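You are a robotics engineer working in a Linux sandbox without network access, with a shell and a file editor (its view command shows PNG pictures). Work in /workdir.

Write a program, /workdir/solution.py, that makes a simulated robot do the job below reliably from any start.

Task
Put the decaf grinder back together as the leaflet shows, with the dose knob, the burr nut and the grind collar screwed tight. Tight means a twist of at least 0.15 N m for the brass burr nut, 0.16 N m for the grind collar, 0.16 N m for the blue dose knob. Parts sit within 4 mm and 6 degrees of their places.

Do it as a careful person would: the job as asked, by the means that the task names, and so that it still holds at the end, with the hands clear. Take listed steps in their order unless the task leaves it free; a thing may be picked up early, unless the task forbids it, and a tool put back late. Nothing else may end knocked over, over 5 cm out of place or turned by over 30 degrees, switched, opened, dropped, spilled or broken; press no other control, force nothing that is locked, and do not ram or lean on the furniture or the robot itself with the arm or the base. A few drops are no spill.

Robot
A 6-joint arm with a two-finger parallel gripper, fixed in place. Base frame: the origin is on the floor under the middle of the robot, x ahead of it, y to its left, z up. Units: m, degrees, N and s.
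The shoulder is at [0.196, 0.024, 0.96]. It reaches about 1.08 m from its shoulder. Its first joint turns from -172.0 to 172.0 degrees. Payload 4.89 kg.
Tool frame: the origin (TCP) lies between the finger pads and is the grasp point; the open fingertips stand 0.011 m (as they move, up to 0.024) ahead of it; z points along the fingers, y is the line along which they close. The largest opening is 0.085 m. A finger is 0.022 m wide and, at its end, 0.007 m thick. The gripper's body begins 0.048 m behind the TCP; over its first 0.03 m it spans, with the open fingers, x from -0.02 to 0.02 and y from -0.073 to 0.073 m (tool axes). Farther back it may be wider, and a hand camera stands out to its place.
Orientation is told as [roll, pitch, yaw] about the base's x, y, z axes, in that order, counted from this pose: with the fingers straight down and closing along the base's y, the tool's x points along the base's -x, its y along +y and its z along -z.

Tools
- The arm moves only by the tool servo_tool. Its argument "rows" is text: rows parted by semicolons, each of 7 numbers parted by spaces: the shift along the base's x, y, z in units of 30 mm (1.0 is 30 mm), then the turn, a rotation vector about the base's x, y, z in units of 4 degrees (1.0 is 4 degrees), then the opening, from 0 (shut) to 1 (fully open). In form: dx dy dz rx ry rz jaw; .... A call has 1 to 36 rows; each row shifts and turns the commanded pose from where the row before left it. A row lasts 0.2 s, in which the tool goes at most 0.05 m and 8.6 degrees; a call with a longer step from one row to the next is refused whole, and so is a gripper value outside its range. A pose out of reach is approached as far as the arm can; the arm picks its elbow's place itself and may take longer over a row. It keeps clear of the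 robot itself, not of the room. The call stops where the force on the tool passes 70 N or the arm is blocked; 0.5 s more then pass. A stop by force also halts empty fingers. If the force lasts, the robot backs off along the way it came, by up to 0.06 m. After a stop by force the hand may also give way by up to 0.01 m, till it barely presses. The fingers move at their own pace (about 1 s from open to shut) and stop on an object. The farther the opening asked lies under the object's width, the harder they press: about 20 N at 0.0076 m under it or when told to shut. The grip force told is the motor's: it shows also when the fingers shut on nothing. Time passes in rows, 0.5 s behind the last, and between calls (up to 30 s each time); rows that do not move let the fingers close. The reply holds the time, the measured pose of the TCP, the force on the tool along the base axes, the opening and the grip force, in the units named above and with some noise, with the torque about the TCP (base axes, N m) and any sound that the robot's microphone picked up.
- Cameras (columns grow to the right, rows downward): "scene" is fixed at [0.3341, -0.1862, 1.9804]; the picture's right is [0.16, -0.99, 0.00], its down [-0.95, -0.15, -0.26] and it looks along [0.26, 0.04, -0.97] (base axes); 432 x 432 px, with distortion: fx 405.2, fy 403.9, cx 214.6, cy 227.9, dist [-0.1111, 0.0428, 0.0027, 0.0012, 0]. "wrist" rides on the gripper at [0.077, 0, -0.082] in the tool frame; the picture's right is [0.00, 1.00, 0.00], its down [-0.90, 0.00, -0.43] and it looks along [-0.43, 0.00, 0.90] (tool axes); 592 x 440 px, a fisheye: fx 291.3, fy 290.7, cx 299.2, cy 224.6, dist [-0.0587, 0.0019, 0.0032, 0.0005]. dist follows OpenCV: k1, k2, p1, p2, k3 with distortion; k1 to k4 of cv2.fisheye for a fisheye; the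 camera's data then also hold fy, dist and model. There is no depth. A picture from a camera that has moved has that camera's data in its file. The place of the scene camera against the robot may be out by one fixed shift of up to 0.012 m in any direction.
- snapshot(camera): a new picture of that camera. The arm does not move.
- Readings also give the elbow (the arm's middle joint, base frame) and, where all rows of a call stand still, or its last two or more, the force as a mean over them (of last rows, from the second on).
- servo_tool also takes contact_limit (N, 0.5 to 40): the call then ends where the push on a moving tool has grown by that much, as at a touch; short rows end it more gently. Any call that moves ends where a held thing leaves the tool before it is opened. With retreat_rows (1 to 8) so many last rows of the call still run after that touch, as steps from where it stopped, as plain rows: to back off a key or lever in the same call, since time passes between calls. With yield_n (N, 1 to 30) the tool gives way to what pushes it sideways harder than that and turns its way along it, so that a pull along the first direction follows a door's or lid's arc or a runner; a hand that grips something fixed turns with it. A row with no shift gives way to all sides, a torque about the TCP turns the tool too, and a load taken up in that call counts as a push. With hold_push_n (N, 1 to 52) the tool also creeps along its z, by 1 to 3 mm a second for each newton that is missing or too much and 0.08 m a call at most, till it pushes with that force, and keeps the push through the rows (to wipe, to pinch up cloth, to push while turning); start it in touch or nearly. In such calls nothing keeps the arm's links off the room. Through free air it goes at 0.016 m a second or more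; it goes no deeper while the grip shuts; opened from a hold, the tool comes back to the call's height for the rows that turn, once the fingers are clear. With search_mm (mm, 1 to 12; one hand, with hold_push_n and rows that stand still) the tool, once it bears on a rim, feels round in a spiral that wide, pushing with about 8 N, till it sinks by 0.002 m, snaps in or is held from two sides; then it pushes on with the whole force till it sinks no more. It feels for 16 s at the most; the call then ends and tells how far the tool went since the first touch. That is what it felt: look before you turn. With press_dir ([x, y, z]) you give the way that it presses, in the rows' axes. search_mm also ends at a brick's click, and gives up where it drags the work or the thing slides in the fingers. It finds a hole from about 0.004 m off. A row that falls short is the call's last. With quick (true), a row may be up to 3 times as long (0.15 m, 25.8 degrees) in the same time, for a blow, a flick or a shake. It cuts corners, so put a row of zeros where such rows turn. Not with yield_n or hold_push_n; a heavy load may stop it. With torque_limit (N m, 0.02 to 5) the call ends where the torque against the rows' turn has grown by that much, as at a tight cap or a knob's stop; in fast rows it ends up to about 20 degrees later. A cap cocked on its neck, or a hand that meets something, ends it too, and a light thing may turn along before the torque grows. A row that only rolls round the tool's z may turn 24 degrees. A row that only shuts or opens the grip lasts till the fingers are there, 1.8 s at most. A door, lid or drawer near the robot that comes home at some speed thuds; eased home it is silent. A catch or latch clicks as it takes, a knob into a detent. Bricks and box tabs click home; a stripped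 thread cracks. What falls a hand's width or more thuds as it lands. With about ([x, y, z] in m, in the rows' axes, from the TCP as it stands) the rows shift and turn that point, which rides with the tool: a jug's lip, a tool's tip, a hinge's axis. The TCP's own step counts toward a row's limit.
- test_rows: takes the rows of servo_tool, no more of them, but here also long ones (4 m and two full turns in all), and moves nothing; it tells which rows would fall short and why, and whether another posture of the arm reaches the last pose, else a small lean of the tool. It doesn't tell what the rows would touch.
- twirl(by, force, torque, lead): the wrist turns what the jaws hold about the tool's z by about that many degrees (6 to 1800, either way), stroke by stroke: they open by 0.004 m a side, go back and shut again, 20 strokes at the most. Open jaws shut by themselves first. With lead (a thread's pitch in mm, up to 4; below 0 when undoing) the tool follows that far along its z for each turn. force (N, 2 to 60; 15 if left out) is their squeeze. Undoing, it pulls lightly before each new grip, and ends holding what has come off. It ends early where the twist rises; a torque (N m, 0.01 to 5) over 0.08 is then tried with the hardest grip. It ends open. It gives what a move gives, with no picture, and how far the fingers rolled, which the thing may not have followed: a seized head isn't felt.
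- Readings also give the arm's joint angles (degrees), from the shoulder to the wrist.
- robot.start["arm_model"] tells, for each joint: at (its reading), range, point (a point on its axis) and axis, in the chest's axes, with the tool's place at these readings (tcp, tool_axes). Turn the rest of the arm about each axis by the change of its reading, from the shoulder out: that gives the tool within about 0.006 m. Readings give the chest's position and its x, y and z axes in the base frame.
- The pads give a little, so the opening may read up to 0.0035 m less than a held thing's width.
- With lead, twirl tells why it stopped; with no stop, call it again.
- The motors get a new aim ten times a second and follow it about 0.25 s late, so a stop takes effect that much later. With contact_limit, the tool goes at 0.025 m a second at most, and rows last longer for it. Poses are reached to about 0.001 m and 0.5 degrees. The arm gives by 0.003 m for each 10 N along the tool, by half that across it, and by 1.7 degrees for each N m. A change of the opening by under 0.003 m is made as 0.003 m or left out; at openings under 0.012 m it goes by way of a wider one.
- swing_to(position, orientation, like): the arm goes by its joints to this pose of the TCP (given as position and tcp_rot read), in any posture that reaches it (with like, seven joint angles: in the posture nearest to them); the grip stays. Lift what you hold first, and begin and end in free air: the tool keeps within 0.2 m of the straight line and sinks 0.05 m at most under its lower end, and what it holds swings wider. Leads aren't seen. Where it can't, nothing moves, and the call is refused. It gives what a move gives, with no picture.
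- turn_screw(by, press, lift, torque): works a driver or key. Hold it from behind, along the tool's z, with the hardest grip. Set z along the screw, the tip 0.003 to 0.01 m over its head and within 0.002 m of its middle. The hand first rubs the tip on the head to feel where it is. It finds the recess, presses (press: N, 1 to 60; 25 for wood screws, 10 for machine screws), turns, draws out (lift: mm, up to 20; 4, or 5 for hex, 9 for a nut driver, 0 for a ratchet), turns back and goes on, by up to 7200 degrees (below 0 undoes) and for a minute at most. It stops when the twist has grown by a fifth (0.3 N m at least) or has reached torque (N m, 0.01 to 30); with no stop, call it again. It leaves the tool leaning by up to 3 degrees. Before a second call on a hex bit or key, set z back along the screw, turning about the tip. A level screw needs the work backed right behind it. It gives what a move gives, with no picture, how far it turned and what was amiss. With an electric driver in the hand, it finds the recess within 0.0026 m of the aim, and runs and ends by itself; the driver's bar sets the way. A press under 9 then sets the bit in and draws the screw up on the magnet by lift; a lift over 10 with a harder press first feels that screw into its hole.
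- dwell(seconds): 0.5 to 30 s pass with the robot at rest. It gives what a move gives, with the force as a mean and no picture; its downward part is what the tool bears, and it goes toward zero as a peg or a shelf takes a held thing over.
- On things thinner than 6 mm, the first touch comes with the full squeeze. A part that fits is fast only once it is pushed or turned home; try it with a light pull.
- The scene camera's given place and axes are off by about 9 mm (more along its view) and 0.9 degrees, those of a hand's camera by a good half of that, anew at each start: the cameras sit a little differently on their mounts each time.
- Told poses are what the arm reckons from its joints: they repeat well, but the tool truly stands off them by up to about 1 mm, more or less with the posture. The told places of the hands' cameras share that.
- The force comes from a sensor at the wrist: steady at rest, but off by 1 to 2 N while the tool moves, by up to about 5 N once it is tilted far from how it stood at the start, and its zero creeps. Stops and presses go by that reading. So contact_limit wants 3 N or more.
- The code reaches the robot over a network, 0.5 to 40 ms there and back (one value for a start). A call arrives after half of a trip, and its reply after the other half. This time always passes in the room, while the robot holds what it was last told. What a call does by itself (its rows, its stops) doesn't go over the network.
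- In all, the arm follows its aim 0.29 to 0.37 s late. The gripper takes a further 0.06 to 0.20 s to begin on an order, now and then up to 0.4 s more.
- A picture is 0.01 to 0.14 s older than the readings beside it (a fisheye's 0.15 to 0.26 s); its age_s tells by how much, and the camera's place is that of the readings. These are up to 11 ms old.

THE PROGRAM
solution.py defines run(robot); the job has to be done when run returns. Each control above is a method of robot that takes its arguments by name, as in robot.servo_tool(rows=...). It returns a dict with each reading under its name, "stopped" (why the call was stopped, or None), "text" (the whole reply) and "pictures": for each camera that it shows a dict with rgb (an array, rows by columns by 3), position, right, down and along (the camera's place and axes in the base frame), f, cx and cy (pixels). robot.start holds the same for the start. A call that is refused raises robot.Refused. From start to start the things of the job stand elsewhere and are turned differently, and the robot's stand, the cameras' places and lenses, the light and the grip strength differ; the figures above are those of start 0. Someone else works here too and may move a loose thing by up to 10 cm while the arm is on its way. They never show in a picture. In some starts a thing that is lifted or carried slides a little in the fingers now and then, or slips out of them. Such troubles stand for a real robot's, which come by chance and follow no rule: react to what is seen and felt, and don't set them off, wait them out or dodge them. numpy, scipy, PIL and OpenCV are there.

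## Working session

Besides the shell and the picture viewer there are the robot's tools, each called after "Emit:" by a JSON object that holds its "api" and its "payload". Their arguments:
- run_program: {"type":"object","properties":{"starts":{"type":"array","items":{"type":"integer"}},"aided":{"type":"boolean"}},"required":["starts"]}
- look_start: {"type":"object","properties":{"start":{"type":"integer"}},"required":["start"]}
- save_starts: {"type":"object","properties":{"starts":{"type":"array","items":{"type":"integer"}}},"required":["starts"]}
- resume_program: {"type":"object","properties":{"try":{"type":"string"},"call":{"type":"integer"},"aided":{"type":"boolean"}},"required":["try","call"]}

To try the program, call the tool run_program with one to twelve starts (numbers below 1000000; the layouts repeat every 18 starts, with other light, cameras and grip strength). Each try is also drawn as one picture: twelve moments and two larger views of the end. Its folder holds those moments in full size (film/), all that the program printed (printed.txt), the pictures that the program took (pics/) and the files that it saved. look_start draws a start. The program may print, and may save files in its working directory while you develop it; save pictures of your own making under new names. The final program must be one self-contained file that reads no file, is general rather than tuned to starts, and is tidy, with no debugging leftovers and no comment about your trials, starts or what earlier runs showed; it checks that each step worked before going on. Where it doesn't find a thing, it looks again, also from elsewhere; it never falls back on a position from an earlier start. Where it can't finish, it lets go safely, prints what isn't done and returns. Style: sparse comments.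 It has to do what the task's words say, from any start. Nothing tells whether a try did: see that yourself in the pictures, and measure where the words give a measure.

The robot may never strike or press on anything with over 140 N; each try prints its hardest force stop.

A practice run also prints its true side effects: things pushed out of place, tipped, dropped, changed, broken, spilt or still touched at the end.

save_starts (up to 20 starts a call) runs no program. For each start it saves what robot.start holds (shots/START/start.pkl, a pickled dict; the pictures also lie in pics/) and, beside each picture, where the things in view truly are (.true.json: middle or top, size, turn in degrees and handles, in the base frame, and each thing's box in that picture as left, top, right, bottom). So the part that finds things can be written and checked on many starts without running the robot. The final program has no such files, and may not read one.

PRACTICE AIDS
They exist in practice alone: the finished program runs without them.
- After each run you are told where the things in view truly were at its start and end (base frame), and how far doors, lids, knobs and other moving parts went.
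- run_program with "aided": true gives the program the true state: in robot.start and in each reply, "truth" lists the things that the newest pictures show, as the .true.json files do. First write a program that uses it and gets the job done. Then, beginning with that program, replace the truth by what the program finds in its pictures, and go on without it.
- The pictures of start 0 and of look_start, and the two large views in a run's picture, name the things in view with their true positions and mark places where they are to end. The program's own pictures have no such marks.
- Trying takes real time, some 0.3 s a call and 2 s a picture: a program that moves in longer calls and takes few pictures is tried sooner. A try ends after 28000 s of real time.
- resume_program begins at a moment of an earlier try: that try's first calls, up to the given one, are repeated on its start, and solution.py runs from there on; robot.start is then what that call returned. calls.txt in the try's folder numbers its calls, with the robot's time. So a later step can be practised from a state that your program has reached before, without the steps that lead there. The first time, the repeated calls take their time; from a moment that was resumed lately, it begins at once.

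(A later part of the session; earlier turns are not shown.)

```bash
cd /workdir; cat src/10_base.py src/20_shapes.py src/25_parts.py
```

```text
"""Assembles the decaf grinder as its leaflet shows, guided by the hand camera and by touch."""
import collections
import contextlib
import functools
import itertools
import math

import cv2
import numpy as np
from scipy import ndimage, sparse
from scipy.sparse.csgraph import dijkstra
from scipy.spatial.transform import Rotation

MM = 0.001
UP = np.array([0.0, 0.0, 1.0])
FINGERS_DOWN = np.diag([-1.0, 1.0, -1.0])
LENS = np.array([0.077, 0.0, -0.082])
FULL_GAP = 0.085


class Trouble(Exception):
    """A step went wrong in a way that a new attempt may mend."""


class GiveUp(Exception):
    """The job cannot be carried on."""


def vec(x, y, z=0.0):
    return np.array([x, y, z], float)


def norm(v):
    return float(np.linalg.norm(v))


def unit(v):
    return np.asarray(v, float) / max(norm(v), 1e-12)


def wrap(angle, period=360.0):
    return (angle + period / 2) % period - period / 2


def heading(v):
    return math.degrees(math.atan2(v[1], v[0]))


def toward(yaw):
    return vec(math.cos(math.radians(yaw)), math.sin(math.radians(yaw)))


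def spin(axis, degrees):
    return cv2.Rodrigues(np.asarray(axis, float) * math.radians(degrees))[0]


def angle_between(a, b):
    return math.degrees(math.acos(np.clip(unit(a) @ unit(b), -1, 1)))


def tool_axes(yaw, lean=0.0):
    """Fingers down, the camera looking toward yaw; lean tips the fingers that way too."""
    return spin(UP, yaw) @ spin((0, 1, 0), -lean) @ FINGERS_DOWN


def thinned(items, count):
    return items[np.linspace(0, len(items) - 1, min(count, len(items))).astype(int)]


def tip_reach(gap):
    """How far the fingertips stand ahead of the TCP."""
    return float(np.interp(gap / MM, (0, 12, 25, 42, 59, 72, 85), (24.2, 24.4, 24.1, 22.3, 19.2, 15.7, 11.1))) * MM


def tip_advance(gap):
    """How much farther the fingertips get when they shut from a gap."""
    return max(0.0, tip_reach(0) - tip_reach(gap))


class Pose:
    def __init__(self, p=(0, 0, 0), R=np.eye(3)):
        self.p, self.R = np.array(p, float), R

    def __call__(self, points):
        return np.asarray(points, float) @ self.R.T + self.p

    def __mul__(self, other):
        return Pose(self(other.p), self.R @ other.R)

    def inv(self):
        return Pose(-self.p @ self.R, self.R.T)

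    def moved(self, shift):
        return Pose(self.p + shift, self.R)

    def turned(self, R, about):
        return Pose(R @ (self.p - about) + about, R @ self.R)

    @property
    def yaw(self):
        return heading(self.R[:, 0])

    @property
    def axis(self):
        return self.R[:, 2]

    @property
    def tilt(self):
        return angle_between(self.axis, UP)
class Solid:
    def hull(self):
        return np.vstack([points for points, _ in self.edges(UP, 2 * MM)])


class Round(Solid):
    """A cylinder or cone about a vertical axis, with an optional bore; given in mm."""

    def __init__(self, z0, z1, r, top=None, bore=0.0, wall=None, at=(0, 0), tone=None):
        self.z0, self.z1, self.tone = z0 * MM, z1 * MM, tone
        self.at = vec(*at) * MM
        self.outer = np.array([r, r if top is None else top]) * MM
        self.inner = np.full(2, bore * MM) if wall is None else self.outer - wall * MM

    def distance(self, P):
        r, z = np.hypot(P[..., 0] - self.at[0], P[..., 1] - self.at[1]), P[..., 2]
        t = np.clip((z - self.z0) / (self.z1 - self.z0), 0, 1)
        side = r - self.outer[0] - t * (self.outer[1] - self.outer[0])
        if self.inner.any():
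            side = np.maximum(side, self.inner[0] + t * (self.inner[1] - self.inner[0]) - r)
        return signed_length(side, np.maximum(self.z0 - z, z - self.z1))

    def ring(self, r, z, step):
        a = np.linspace(0, 2 * np.pi, int(np.clip(2 * np.pi * r / step, 12, 72)), endpoint=False)
        out = np.c_[np.cos(a), np.sin(a), 0 * a]
        return self.at + z * UP + r * out, np.cross(UP, out)

    def edges(self, eye, step):
        found = [self.ring(r, z, step) for radii in (self.outer, self.inner)
                 for r, z in zip(radii, (self.z0, self.z1)) if r > 0]
        d = eye - self.at
        r_eye = self.outer[0] + (d[2] - self.z0) / (self.z1 - self.z0) * (self.outer[1] - self.outer[0])
        cosine = r_eye / max(math.hypot(d[0], d[1]), 1e-9)
        if abs(cosine) < 1:
            for side in (-1, 1):
                out = toward(heading(d) + side * math.degrees(math.acos(cosine)))
                found.append(segment(self.at + out * self.outer[0] + self.z0 * UP,
                                     self.at + out * self.outer[1] + self.z1 * UP, step))
        return found

    def skin(self, step):
        n = max(1, int((self.z1 - self.z0) / step))
        rings = [(self.outer[0] + t * (self.outer[1] - self.outer[0]), self.z0 + t * (self.z1 - self.z0))
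                 for t in (np.arange(n) + 0.5) / n]
        for k, z in enumerate((self.z0, self.z1)):
            n = max(1, int((self.outer[k] - self.inner[k]) / step))
            rings += [(self.inner[k] + t * (self.outer[k] - self.inner[k]), z) for t in (np.arange(n) + 0.5) / n]
        return np.vstack([self.ring(r, z, step)[0] for r, z in rings])


class Block(Solid):
    """A box, turned by yaw about the vertical axis; given in mm."""

    def __init__(self, xs, ys, zs, yaw=0.0, tone=None):
        self.span = np.sort(np.array([xs, ys, zs], float), axis=1) * MM
        self.R, self.tone = spin(UP, yaw), tone

    def distance(self, P):
        Q = abs(P @ self.R - self.span.mean(1)) - np.ptp(self.span, axis=1) / 2
        return signed_length(signed_length(Q[..., 0], Q[..., 1]), Q[..., 2])

    def edges(self, eye, step):
        found = []
        for k in range(3):
            for i, j in ((0, 0), (0, 1), (1, 0), (1, 1)):
                ends = np.zeros((2, 3))
                ends[:, k] = self.span[k]
                ends[:, k - 1], ends[:, k - 2] = self.span[k - 1, i], self.span[k - 2, j]
                found.append(segment(*ends @ self.R.T, step))
        return found

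    def skin(self, step):
        counts = np.maximum(1, np.ptp(self.span, axis=1) // step).astype(int)
        inner = [lo + (np.arange(n) + 0.5) / n * (hi - lo) for (lo, hi), n in zip(self.span, counts)]
        faces = [np.stack(np.meshgrid(*inner[:k], self.span[k], *inner[k + 1:]), -1).reshape(-1, 3) for k in range(3)]
        return np.vstack(faces) @ self.R.T


def signed_length(a, b):
    return np.where((a > 0) & (b > 0), np.sqrt(a * a + b * b), np.maximum(a, b))


def segment(a, b, step):
    n = max(1, int(norm(b - a) / step))
    return a + ((np.arange(n) + 0.5) / n)[:, None] * (b - a), np.tile(unit(b - a), (n, 1))


class Shape:
    """A union of rounds and blocks."""

    def __init__(self, *solids, step=2.5, clear=False):
        self.solids, self.step, self.clear = solids, step * MM, clear
        skins = [s.skin(self.step) for s in solids]
        self.skin = np.vstack(skins)
        self.tones = np.concatenate([[s.tone or ''] * len(k) for s, k in zip(solids, skins)])
        self.corners = np.vstack([p for s in solids for p, _ in s.edges(UP, self.step)])
        self.middle = (self.corners.min(0) + self.corners.max(0)) / 2
        self.radius = np.linalg.norm(self.corners - self.middle, axis=1).max()
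        self.height = self.corners[:, 2].max()
        self.seen = {}

    def distance(self, P):
        return functools.reduce(np.minimum, (s.distance(P) for s in self.solids))

    def hides(self, P, eye, margin=-0.1 * MM):
        if self.clear:
            return np.zeros(len(P), bool)
        rays = eye - P
        rays /= np.linalg.norm(rays, axis=1, keepdims=True)
        steps = np.geomspace(0.8 * MM, 2 * self.radius, 36)
        return (self.distance(np.float32(P[:, None] + steps[:, None] * rays[:, None])) < margin).any(1)

    def outline(self, eye):
        """Points and directions of the edges that show from eye."""
        P, T = map(np.vstack, zip(*[e for s in self.solids for e in s.edges(eye, self.step)]))
        shown = ~self.hides(P, eye)
        return P[shown], T[shown]

    def from_above(self, up):
        """Some of the level edges, and some points of each tone, that show from the direction up."""
        key = tuple(np.round(up, 3))
        if key not in self.seen:
            P, T = self.outline(3 * up)
            level = thinned(np.flatnonzero(abs(T @ up) < 0.7), 80)
            shown = ~self.hides(self.skin, 3 * up)
            self.seen[key] = P[level], T[level], {tone: thinned(self.skin[shown & (self.tones == tone)], 24)
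                                                  for tone in sorted(set(self.tones) - {''})}
        return self.seen[key]


@functools.cache
def finger_shape(gap_mm):
    """The gripper's fingers and links in the tool frame."""
    half, tip = gap_mm / 2, tip_reach(gap_mm * MM) / MM
    solids = [Block((-20, 20), (-40, 40), (-100, -62))]
    for s in (-1, 1):
        solids += [Block((-11, 11), (s * half, s * (half + 7)), (tip - 38, tip - 0.7)),
                   Block((-7.5, 7.5), (s * (half + 7), s * (half + 12)), (tip - 43, tip - 9)),
                   Block((-13, 13), (s * half, s * (half + 31)), (tip - 60, tip - 43)),
                   Block((-13, 13), (s * 30, s * 66), (-90, -55)),
                   Block((-19, 19), (s * min(half, 12 + 0.3 * half), s * min(half + 44, 73)), (-85, tip - 60))]
    return Shape(*solids, step=5)


@functools.cache
def hand_balls(gap_mm):
    """Centres and radii of balls that cover the hand with its camera, in the tool frame."""
    fingers = finger_shape(gap_mm)
    points = np.vstack([fingers.corners, fingers.skin[fingers.skin[:, 2] > -20 * MM]])
    balls = np.array([(85, 0, -93, 25), (60, 0, -105, 25), (-50, 0, -95, 27), (0, 0, -100, 42), (0, 0, -130, 45)]) * MM
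    return np.vstack([points, balls[:, :3]]), np.r_[np.zeros(len(points)), balls[:, 3]]


def pad_edges(gap):
    """The edges of the finger pads that the camera sees against the background, in the tool frame."""
    half, tip = gap / MM / 2, tip_reach(gap) / MM
    ends = [((-11, half + 0.3, tip - 34), (-11, half + 0.3, tip - 5)), ((-7, half, tip), (7, half, tip)),
            ((10, half + 1, tip - 1.8), (10, half + 6, tip - 1.8)),
            ((11, half + 6.8, tip - 34), (11, half + 6.8, tip - 3))]
    lines = [segment(*np.array(pair) * (MM, s * MM, MM), 1.5 * MM) for pair in ends for s in (-1, 1)]
    return tuple(map(np.vstack, zip(*lines)))


# The grinder's frame lies on the table under the tower; x points from the doser to the tower.
DOSER = vec(-120, 0) * MM
BOSS = vec(0, -69) * MM
POSTS = [toward(a) * 44 * MM for a in (0, 120, 240)]
GRINDER = Shape(
    Block((-170, 143.5), (-74, 74), (6, 15)),
    Block((55, 128), (-40, 40), (15, 45)),
    Block((-80, -50), (-22, 22), (72, 92)),
    Block((-69.5, -52), (-13.5, 13.5), (128, 150.5)),
    Block((-168, -66), (-50, -46), (15, 19)),
    Block((-168, -66), (46, 50), (15, 19)),
    *[Block((-150, -45), (s * 27, s * 33), (53.5, 59)) for s in (-1, 1)],
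    Round(15, 168, 56),
    Round(168, 171, 53.4),
    Round(171, 187.5, 53.4, bore=35.1),
    Round(171, 207, 3.5),
    Round(146, 172, 9, bore=3.6, at=(0, -69)),
    Round(84.5, 95, 47, at=(-120, 0)),
    Round(95, 108.3, 42.2, bore=40.2, at=(-120, 0)),
    Round(95, 147, 3.7, at=(-120, 0)),
    *[Round(187.5, 210.5, 2, at=p[:2] / MM) for p in POSTS], step=4)
LEAFLET_ROOM = Shape(*[Block((135 + 0.33 * z, 350), (60, 640), (z, z + 46)) for z in range(0, 275, 46)], step=60)
PLATE_ROOM = Shape(Block((-170, 143.5), (-74, 74), (0, 17.5)), step=60)
WALL = Shape(Block((415, 500), (-700, 700), (0, 800)), step=100)
TABLE_TOP = Shape(Block((-290, 410), (-600, 600), (-4, 0)), step=20, clear=True)
def lid_shape(r, tone):
    return Shape(Round(0, 5.3, r - 6), Round(5.3, 8, r, tone=tone), Round(8, 10.5, r, top=10.2, tone=tone),
                 Round(10.5, 28.3, 10.2, tone='dark'), step=2)


SHAPES = {
    'grinder': GRINDER,
    'leaflet': LEAFLET_ROOM,
    'plate': PLATE_ROOM,
    'wall': WALL,
    'pan': Shape(Block((-47.5, 47.5), (-44.5, 44.5), (3, 14.5), tone='dark'), Block((-43, 43), (-40, 40), (0, 3)),
                 Block((-66, -47.5), (-10.5, 10.5), (3, 26), tone='dark')),
    'star': Shape(Round(0, 26, 10.9, bore=4), *[Block((9, 38), (-1.3, 1.3), (0, 12), a) for a in range(0, 360, 60)],
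                  step=1.5),
    'sweeper': Shape(Round(0, 15.4, 10.9, bore=4.1, tone='green'),
                     *[Block((9, 36.2), (-4.3, 4.3), (0, 2.6), a, tone='green') for a in (90, 270)], step=1.5),
    'knob': Shape(Round(0, 12.5, 11.9, bore=4, tone='blue'), step=1),
    'ring': Shape(Round(0, 62, 46.8, bore=44.2), clear=True),
    'doser lid': lid_shape(49, None),
    'burr': Shape(Round(0, 11.6, 31.8), Round(11.6, 25.5, 10.9, bore=4, tone='brass'), step=1.5),
    'nut': Shape(Round(0, 12.5, 9.8, bore=4, tone='brass'), step=1),
    'spring': Shape(Round(0, 16, 5.6, tone='coil'), step=1),
    'carrier': Shape(Round(0, 25, 31.3, bore=14.8), Round(25, 53.7, 20.3, bore=14.8),
                     *[Round(20, 25, 7.7, bore=3.4, at=p[:2] / MM) for p in POSTS],
                     *[Block((30, 39), (-5.4, 5.4), (20, 25), heading(p)) for p in POSTS], step=1.5),
    'collar': Shape(Round(0, 38, 58.7, bore=21.2, tone='dark'), Round(38, 57.8, 26.9, bore=21.2, tone='dark')),
    'pin': Shape(Round(0, 22.5, 2.9), Round(22.5, 44.5, 6.6, tone='red'), step=1),
    'hopper': Shape(Round(0, 12.5, 12.8, bore=10, tone='amber'), Round(12.5, 33.5, 22.4, bore=10, tone='amber'),
                    Round(33.5, 70.3, 22.4, top=54.7, wall=2.8, tone='amber'),
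                    Round(70.3, 99.8, 54.7, wall=2.8, tone='amber')),
    'guard': Shape(Round(0, 18.8, 19.3, tone='dark'), Round(18.8, 29, 19.3, top=5.6, tone='dark'),
                   Round(29, 59.8, 5.6, tone='dark'), step=1.5),
    'hopper lid': lid_shape(56.7, 'dark'),
    'board': Shape(Block((-85, 85), (-30, 30), (0, 8), tone='wood'), Round(8, 22, 10, at=(60, 0), tone='wood'),
                   *[Round(8, 16, 1.7, at=(x, 0)) for x in (-60, -20, 20)], step=3),
    'stand': Shape(Round(0, 5, 45, tone='wood'), Round(5, 13, 19, bore=14, tone='wood'), step=3),
}
PIN_SHANK, PIN_HEAD = Shape(SHAPES['pin'].solids[0], step=1), 33.5 * MM * UP

# The turn, in degrees, after which a thing looks the same again; the other things are round.
PERIODS = {'pan': 360, 'star': 60, 'sweeper': 180, 'carrier': 120, 'board': 360}
REVERSIBLE = ('knob', 'nut', 'ring', 'spring')
# The tilts, about its y, at which a thing can lie when it has fallen over.
TILTS = {'hopper': (60.5,), 'spring': (90,), 'pin': (90,), 'knob': (90,), 'nut': (90,), 'ring': (90,),
         'sweeper': (90, 180), 'guard': (90, 108.5)}
UPSIDE_DOWN = 135
```

```bash
cd /workdir; cat src/30_view.py src/40_grinder.py src/45_find.py
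```

```text
def told_camera(picture):
    u, _, vt = np.linalg.svd(np.array([picture[k] for k in ('right', 'down', 'along')], float).T)
    return Pose(picture['position'], u @ vt)


class View:
    """A picture of the hand's fisheye camera.

    Its masks mark the pixels that are clear of the hand (free), and those that no known thing covers either (open).
    """

    def __init__(self, picture, tool, gap, mount):
        self.rgb, self.tool, self.gap = picture['rgb'], tool, gap
        self.told = told_camera(picture)
        self.camera = self.told * mount
        self.focal = np.array([picture['f'], picture.get('fy', picture['f'])])
        self.centre = np.array([picture['cx'], picture['cy']])
        self.dist = picture['dist']
        self.soft = cv2.GaussianBlur(np.sqrt(self.rgb.astype(np.float32) / 255), (0, 0), 0.8)
        self.white = np.percentile(self.soft, 85, axis=(0, 1)).astype(np.float32)
        self.cache = {}
        rows, cols = self.rgb.shape[:2]
        v, u = np.mgrid[:rows, :cols]
        frame = (np.hypot(u - self.centre[0], v - self.centre[1]) < cols / 2 - 12) & (v > 2) & (v < rows - 3)
        hand = self.paint(finger_shape(round(gap / MM)).solids, tool)
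        self.free = self.open = np.uint8(frame) * (1 - cv2.dilate(hand, np.ones((5, 5), np.uint8)))

    def lens(self, Q):
        x, y, z = Q[..., 0], Q[..., 1], Q[..., 2]
        r = np.hypot(x, y) + 1e-12
        t = np.minimum(np.arctan2(r, z), 1.7)
        k, s = self.dist, t * t
        g = t * (1 + s * (k[0] + s * (k[1] + s * (k[2] + s * k[3])))) / r
        return np.stack([x * g, y * g], -1) * self.focal + self.centre

    def project(self, P):
        return self.lens((P - self.camera.p) @ self.camera.R)

    def shows(self, P):
        return sample(self.open, self.project(P), cv2.INTER_NEAREST) > 0

    def paint(self, solids, pose, mask=None, above=-math.inf):
        """The pixels that some solids cover, as far as they rise above a height."""
        mask = np.zeros(self.rgb.shape[:2], np.uint8) if mask is None else mask
        for solid in solids:
            uv = self.project(np.maximum(pose(solid.hull), (-math.inf, -math.inf, above)))
            cv2.fillConvexPoly(mask, cv2.convexHull(np.round(uv * 8).astype(np.int32)), 1, shift=3)
        return mask

    def draw(self, shape, pose, mask):
        """Marks the pixels along a shape's edges."""
        key = (shape, pose.p.tobytes())
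        if key not in self.cache:
            P, T = shape.outline(pose.inv()(self.camera.p))
            dashes = np.stack([P - T * shape.step, P + T * shape.step], 1)
            self.cache[key] = np.int32(np.round(self.project(pose(dashes))))
        cv2.polylines(mask, self.cache[key], False, 1, 1)

    def find_white(self, table):
        """Takes the colour of the table top, given as points on it, for white."""
        uv = self.project(table[np.argsort(np.linalg.norm(table - self.camera.p, axis=1))[:len(table) // 3]])
        shown = sample(self.free, uv, cv2.INTER_NEAREST) > 0
        if shown.sum() > 20:
            self.white = np.percentile(sample(self.soft, uv[shown]), 75, axis=0).astype(np.float32)

    def tone(self, name):
        """How much each pixel looks like the named material, from 0 to 1."""
        if name not in self.cache:
            c = np.maximum(self.soft / self.white, 0.02)
            bright, red, blue = c.max(2), np.log(c[..., 0] / c[..., 1]), np.log(c[..., 2] / c[..., 1])
            share = {
                'dark': lambda: ramp(bright, 0.8, 0.6),
                'red': lambda: ramp(red + blue, 0.05, 0.17) * ramp(red, 0.08, 0.18),
                'blue': lambda: ramp(blue - red, 0.1, 0.25) * ramp(blue, 0.03, 0.12),
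                'green': lambda: ramp(red, -0.03, -0.1) * ramp(blue, -0.02, -0.09),
                'brass': lambda: ramp(blue, -0.08, -0.2) * ramp(red, -0.08, -0.02) * ramp(bright, 0.4, 0.55),
                'amber': lambda: ramp(red - blue, 0.08, 0.2) * ramp(bright, 0.4, 0.55),
                'wood': lambda: ramp(red - blue, 0.04, 0.1) * ramp(bright, 0.55, 0.7),
                'coil': lambda: ramp(busyness(c), 0.004, 0.024),
            }[name]()
            self.cache[name] = cv2.convertScaleAbs(share, alpha=255)
        return self.cache[name] * np.float32(1 / 255)

    @property
    def grain(self):
        if 'grain' not in self.cache:
            self.cache['grain'] = np.dstack(edge_directions(self.soft))
        return self.cache['grain']

    def trace(self, uv, across, reach):
        """How far along `across` the strongest edge lies from each point, and its strength."""
        s = np.arange(-reach - 0.75, reach + 0.76, 0.25)
        line = uv[:, None] + s[:, None] * across[:, None]
        along = across[:, None, ::-1] * (1, -1)
        profile = sum(sample(self.soft, line + k * along, cv2.INTER_CUBIC) for k in (-1, 0, 1)) / 3
        slope = np.linalg.norm(profile[:, 4:] - profile[:, :-4], axis=2)
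        peak = slope[:, 1:-1] * ((slope[:, 1:-1] >= slope[:, 2:]) & (slope[:, 1:-1] >= slope[:, :-2]))
        s = s[3:-3]
        best = (peak * (1 - 0.5 * (s / (reach + 0.5)) ** 2)).argmax(1)
        return s[best], peak[np.arange(len(uv)), best]


def ramp(value, zero, one):
    return np.clip((value - zero) / (one - zero), 0, 1)


def gradient_products(image):
    gx, gy = (cv2.Sobel(image, cv2.CV_32F, k, 1 - k, scale=1 / 8) for k in (1, 0))
    return [cv2.transform(a * b, np.full((1, 3), 1 / 3)) for a, b in ((gx, gx), (gy, gy), (gx, gy))]


def edge_directions(image, faint=0.008):
    """Cosine and sine of twice the gradient's angle, fading where the image is flat."""
    xx, yy, xy = gradient_products(image)
    energy = xx + yy + faint ** 2
    return (xx - yy) / energy, 2 * xy / energy


def busyness(image):
    """Large where the image changes in all directions at once, as on a coil; small along plain edges."""
    xx, yy, xy = (cv2.GaussianBlur(k, (0, 0), 1.5) for k in gradient_products(image))
    return np.sqrt(np.maximum(xx + yy - np.hypot(xx - yy, 2 * xy), 0) / 2)


def doubled(n):
    return np.stack([n[:, 0] ** 2 - n[:, 1] ** 2, 2 * n[:, 0] * n[:, 1]], 1)


def sample(image, uv, how=cv2.INTER_LINEAR):
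    shape = uv.shape[:-1]
    flat = uv.reshape(-1, 2).astype(np.float32)
    padded = np.zeros((len(flat) // 1024 + 1, 1024, 2), np.float32)
    padded.reshape(-1, 2)[:len(flat)] = flat
    out = cv2.remap(image, padded, None, how)
    return out.reshape((-1,) + image.shape[2:])[:len(flat)].reshape(shape + image.shape[2:])


def across_edges(project, P, T):
    uv = project(P)
    t = project(P + T * 1e-4) - uv
    t /= np.linalg.norm(t, axis=-1, keepdims=True) + 1e-12
    return uv, t[..., ::-1] * (1, -1)


def fit_edges(targets, x, spread, reaches):
    """Moves model edges onto picture edges.

    Each target is (view, place, outline): place(x) is the model's pose in the camera's frame, and
    outline(eye) gives its edges. spread is how far each unknown may be expected from its first value.
    Returns the unknowns and the share of edge points that were matched.
    """
    x0, spread = np.array(x, float), np.array(spread, float)
    x, share = x0.copy(), 0.0
    for reach in reaches:
        matches, total = [], 0
        for view, place, outline, masked in targets:
            pose = place(x)
            P, T = outline(pose.inv().p)
            uv, across = across_edges(lambda Q: view.lens(pose(Q)), P, T)
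            if masked is not None:
                shown = sample(masked, uv, cv2.INTER_NEAREST) > 0
                P, uv, across = P[shown], uv[shown], across[shown]
            if len(P):
                shift, strength = view.trace(uv, across, reach)
                good = strength > 0.012
                total += len(P)
                matches.append((view, place, P[good], (uv + shift[:, None] * across)[good], across[good],
                                np.minimum(strength[good] / 0.04, 1)))
        if sum(len(m[2]) for m in matches) < 8:
            return x, 0.0

        def misses(y):
            return np.concatenate([((v.lens(place(y)(P)) - hit) * across).sum(1)
                                   for v, place, P, hit, across, _ in matches])

        trust = np.concatenate([m[5] for m in matches])
        r = misses(x)
        J = np.stack([(misses(x + d * 0.01) - r) / 0.01 for d in np.diag(spread)], 1)
        step = np.zeros(len(x))
        for width in np.geomspace(reach / 2, max(reach / 5, 0.4), 5):
            w = trust / (1 + ((r + J @ step) / width) ** 2)
            step = -np.linalg.solve(J.T @ (J * w[:, None]) + np.eye(len(x)), J.T @ (w * r) + (x - x0) / spread)
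        x = x + step * spread
        share = float((abs(r + J @ step) < 0.8).sum() / total)
    return x, share
def find_grinder(view, table):
    """The rough pose of the teal base plate, from its outline on the table; None if it is not seen."""
    cell = 5 * MM
    x, y = np.meshgrid(np.arange(0.1, 1.3, cell), np.arange(-1.0, 1.0, cell))
    uv = view.project(np.stack([x, y, 0 * x + table + 15 * MM], -1))
    rgb = sample(view.soft, uv) ** 2
    seen = sample(view.free, uv, cv2.INTER_NEAREST) > 0
    white = np.percentile(rgb[seen], 85, axis=0)
    r, g, b = np.moveaxis(rgb / white, -1, 0)
    teal = (seen & (g > 1.15 * r + 0.01) & (b > 1.3 * r + 0.01) & (b > g) & (r < 0.5)).astype(np.float32)
    teal = np.maximum(teal, np.float32(0.6) * (seen & (r < 0.3) & (g > 0.95 * r)))
    light = (seen & (np.minimum(r, g) > 0.45)).astype(np.float32)
    u, v = np.meshgrid(*[np.arange(-44, 45) * cell] * 2)
    best = (0.0, None, None)
    for yaw in range(-90, 90, 3):
        c, s, _ = toward(yaw)
        out = np.maximum(abs(u * c + v * s) - 155 * MM, abs(v * c - u * s) - 72 * MM)
        rim, around = (out < 0) & (out > -25 * MM), (out > 3 * MM) & (out < 25 * MM)
        score = (cv2.filter2D(teal - 0.5 * light, -1, rim / rim.sum())
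                 + cv2.filter2D(0.5 * light - teal, -1, around / around.sum()))
        k = np.unravel_index(score.argmax(), score.shape)
        if score[k] > best[0]:
            best = (score[k], vec(x[k], y[k], table), yaw)
    if best[0] < 0.55:
        return None

    def edge_share(pose):
        target = (view, lambda q: view.camera.inv() * pose.moved(vec(*q)), GRINDER.outline, view.free)
        return fit_edges([target], (0, 0), (5 * MM, 5 * MM), (4, 2, 1.5))[1]

    return max((Pose(best[1] + toward(yaw) * 15 * MM, spin(UP, yaw)) for yaw in (best[2], best[2] + 180)),
               key=edge_share)


def calibrate(views, grinder):
    """The grinder's pose and the camera's error on its mount, from views of the grinder and the finger pads."""
    def mount(x):
        return Pose(x[4:7], cv2.Rodrigues(x[7:])[0])

    def pose(x):
        return Pose(grinder.p + x[:3], spin(UP, x[3]) @ grinder.R)

    targets = []
    for v in views:
        targets += [(v, lambda q, v=v: (v.told * mount(q)).inv() * pose(q), GRINDER.outline, v.free),
                    (v, lambda q, v=v: (v.told * mount(q)).inv() * v.tool, lambda eye, v=v: pad_edges(v.gap), None)]
    spread = [8 * MM, 8 * MM, 5 * MM, 3] + [6 * MM] * 3 + [0.01] * 3
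    x, share = fit_edges(targets, np.zeros(10), spread, (16, 14, 12, 10, 8, 6, 4, 3, 2, 1.5, 1.5))
    return pose(x), mount(x), share
TRUST = 0.6


class Sweep:
    """What several views show on level planes over a patch of the table."""
    CELL, LEVEL = 2 * MM, 4 * MM

    def __init__(self, views, frame, xs, ys):
        self.views, self.frame, self.cache = views, frame, {}
        self.x, self.y = (lo + np.arange(math.ceil((hi - lo) / self.CELL / 8) * 8) * self.CELL for lo, hi in (xs, ys))

    def layer(self, level, tone):
        """One plane's map of a tone, or its two maps of edge directions, in 127ths."""
        if (level, tone) not in self.cache:
            size = (len(self.x), len(self.y))
            x, y = np.meshgrid(self.x.reshape(-1, 4).mean(1), self.y.reshape(-1, 4).mean(1))
            P = self.frame(np.stack([x, y, 0 * x + level * self.LEVEL], -1))
            total = np.zeros((2 if tone else 3,) + size[::-1], np.float32)
            for v in self.views:
                d = v.camera.p - P
                w = ramp(d[..., 2] / np.linalg.norm(d, axis=2), 0.6, 0.95) * (0.3 / np.linalg.norm(d, axis=2)) ** 2
                if w.any():
                    uv = cv2.resize(np.float32(v.project(P)), size)
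                    w = cv2.resize(np.float32(w), size) * cv2.remap(v.open, uv, None, cv2.INTER_NEAREST)
                    flat = cv2.remap(v.tone(tone) if tone else v.soft, uv, None, cv2.INTER_LINEAR)
                    for sums, values in zip(total, (1, flat) if tone else (1, *edge_directions(flat))):
                        sums += w * values
            self.cache[level, tone] = [np.pad(np.int8(np.round(127 * k / (total[0] + 0.2))), 70) for k in total[1:]]
        return self.cache[level, tone]

    def gather(self, P, tone, weights):
        total = np.zeros((len(self.y), len(self.x)), np.float32)
        for (i, j, k), w in zip(np.round(P / (self.CELL, self.CELL, self.LEVEL)).astype(int), weights):
            for plane, weight in zip(self.layer(k, tone), w):
                window = np.float32(plane[70 + j:70 + j + len(self.y), 70 + i:70 + i + len(self.x)])
                cv2.scaleAdd(window, weight / 127, total, total)
        return np.maximum(total / len(P), 0)

    def score(self, shape, pose):
        """How well the shape, posed so, fits at each cell."""
        P, T, skins = shape.from_above(pose.R[2])
        scores = [self.gather(pose(Q), tone, np.ones((len(Q), 1))) for tone, Q in skins.items()]
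        if 'coil' not in skins:
            scores.append(self.gather(pose(P), None, -doubled(T @ pose.R.T)))
        return np.prod(scores, axis=0) ** (1 / len(scores))

    def candidates(self, shape, poses, count):
        """The best fits, and the best of those that cannot be the leaflet's print."""
        best, which = np.full((len(self.y), len(self.x)), -1.0), 0
        for k, pose in enumerate(poses):
            score = self.score(shape, pose)
            best, which = np.maximum(best, score), np.where(score > best, k, which)
        rows, cols = np.nonzero(best >= cv2.dilate(best, np.ones((9, 9), np.uint8)))
        order = np.argsort(-best[rows, cols])
        bare = LEAFLET_ROOM.distance(np.c_[self.x[cols], self.y[rows], 0 * rows]) > 1 * MM
        order = np.union1d(order[:count], order[bare[order]][:count])
        return [(best[j, i], self.frame * poses[which[j, i]].moved(vec(self.x[i], self.y[j])))
                for j, i in zip(rows[order], cols[order])]


def best_views(views, P, count=4):
    def worth(v):
        d = v.camera.p - P.mean(0)
        return ramp(v.shows(P).mean(), 0.2, 0.9) * (ramp(unit(d)[2], 0.45, 0.9) + 0.01) / norm(d)

    ranked = sorted(views, key=worth, reverse=True)[:count]
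    return [v for v in ranked if worth(v) > 0.05 * worth(ranked[0])]


def likeness(shape, pose, views, trust=0.0):
    """How well a shape's edges and colours show at a pose, up to 1; trust is the share that edges alone earn."""
    edges, rims, tones = [], [], []
    for v in views:
        eye = pose.inv()(v.camera.p)
        P, T = shape.outline(eye)
        uv, across = across_edges(lambda Q: v.project(pose(Q)), P, T)
        shown = sample(v.open, uv, cv2.INTER_NEAREST) > 0
        cover = v.paint(shape.solids, pose)
        rim = sample(cover, uv + 2 * across, cv2.INTER_NEAREST) != sample(cover, uv - 2 * across, cv2.INTER_NEAREST)
        strength = (sample(v.grain, uv) * doubled(across)).sum(1)
        edges.append(strength[shown])
        rims.append(strength[shown & rim])
        for tone in sorted(set(shape.tones) - {''}):
            Q = thinned(shape.skin[shape.tones == tone], 150)
            uv = v.project(pose(Q[~shape.hides(Q, eye)]))
            tones.append(sample(v.tone(tone), uv)[sample(v.open, uv, cv2.INTER_NEAREST) > 0])

    def mean(lists):
        return float(sum(k.sum() for k in lists) / (sum(map(len, lists)) + 8))

    return (mean(edges) + mean(rims)) / 2 * (min(trust + mean(tones) / 0.45, 1) if tones else 1)


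def merit(shape, pose, views):
    """The likeness of a shape of one colour, plus how well it covers just the pixels of that colour around it."""
    both, either = 0.0, 1.0
    for v in views:
        cover = v.paint(shape.solids, pose)
        around = cv2.dilate(cover, np.ones((41, 41), np.uint8)) * v.open > 0
        cover, tone = cover[around], v.tone(max(shape.tones))[around]
        both, either = both + (cover * tone).sum(), either + np.maximum(cover, tone).sum()
    return likeness(shape, pose, views, TRUST) + both / either


def refine(shape, pose, views, reaches=(6, 4, 3, 2, 1.5), rise=0.3 * MM, tip=1e-4):
    """The pose that fits the edges best; rise and tip tell how far its height and its tilt are in doubt."""
    def place(x):
        return pose.turned(cv2.Rodrigues(np.radians(x[3:]))[0], pose(shape.middle)).moved(x[:3])

    targets = [(v, lambda x, v=v: v.camera.inv() * place(x), shape.outline, v.open) for v in views]
    return place(fit_edges(targets, np.zeros(6), (3 * MM, 3 * MM, rise, tip, tip, 4), reaches)[0])


def sag(shape, pose, view, pivot, axis, keyed):
    """The pose of a held thing that may have slid down, tipped about an axis or, if it is keyed, turned."""
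    def place(x):
        return pose.turned(spin(axis, x[1]) @ spin(UP, x[2]), pivot).moved(x[0] * UP)

    target = (view, lambda x: view.camera.inv() * place(x), shape.outline, view.open)
    freedoms = [(0, 0)] + [(3, 0)] * int(shape.radius > 22 * MM) + [(0, 4)] * keyed
    best = (0.3, pose)
    for (tip, turn), z in itertools.product(freedoms, (0, -4, -8)):
        for yaw in {0, -1.5 * turn, 1.5 * turn}:
            x = fit_edges([target], (z * MM, 0, yaw), (4 * MM, tip + 0.001, turn + 0.001), (4, 3, 2, 1.5))[0]
            score = likeness(shape, place(x), [view], TRUST) - 8 * abs(x[0]) - 0.015 * (tip + turn)
            best = max(best, (score, place(x)), key=lambda fit: fit[0])
    return best[1]


def match_outline(shape, poses, views, reach=6 * MM, rises=(0,)):
    """The best of the poses, shifted so that the shape covers what looks like a coil; and how well it does."""
    steps = np.arange(-reach, reach, reach / 20)
    shifts = np.stack(np.meshgrid(steps, steps, rises), -1).reshape(-1, 3)
    best = (-1.0, None)
    for pose in poses:
        scores = []
        for v in views:
            middle = pose(shape.middle)
            half = int(1.6 * shape.radius * v.focal[0] / norm(middle - v.camera.p)) + 3
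            centre, uv = v.project(middle), v.project(middle + shifts)
            fine = np.zeros((8 * half + 4,) * 2, np.uint8)
            hull = cv2.convexHull(np.int32(np.round((v.project(pose(shape.corners)) - centre + half) * 4 + 1.5)))
            cv2.polylines(cv2.fillConvexPoly(fine, hull, 255), [hull], True, 255, 7)
            cover = cv2.resize(np.float32(fine), None, fx=0.25, fy=0.25, interpolation=cv2.INTER_AREA)
            slack = int(abs(uv - centre).max()) + 2
            patch = cv2.getRectSubPix(v.tone('coil') * v.open, (2 * (half + slack) + 1,) * 2, tuple(centre))
            match = cv2.matchTemplate(patch, cv2.GaussianBlur(cover, (0, 0), 1.8), cv2.TM_CCOEFF_NORMED)
            scores.append(sample(match, uv - centre + slack, cv2.INTER_CUBIC))
        score = np.mean(scores, axis=0)
        if score.max() > best[0]:
            best = (float(score.max()), pose.moved(shifts[score.argmax()]))
    return best
```

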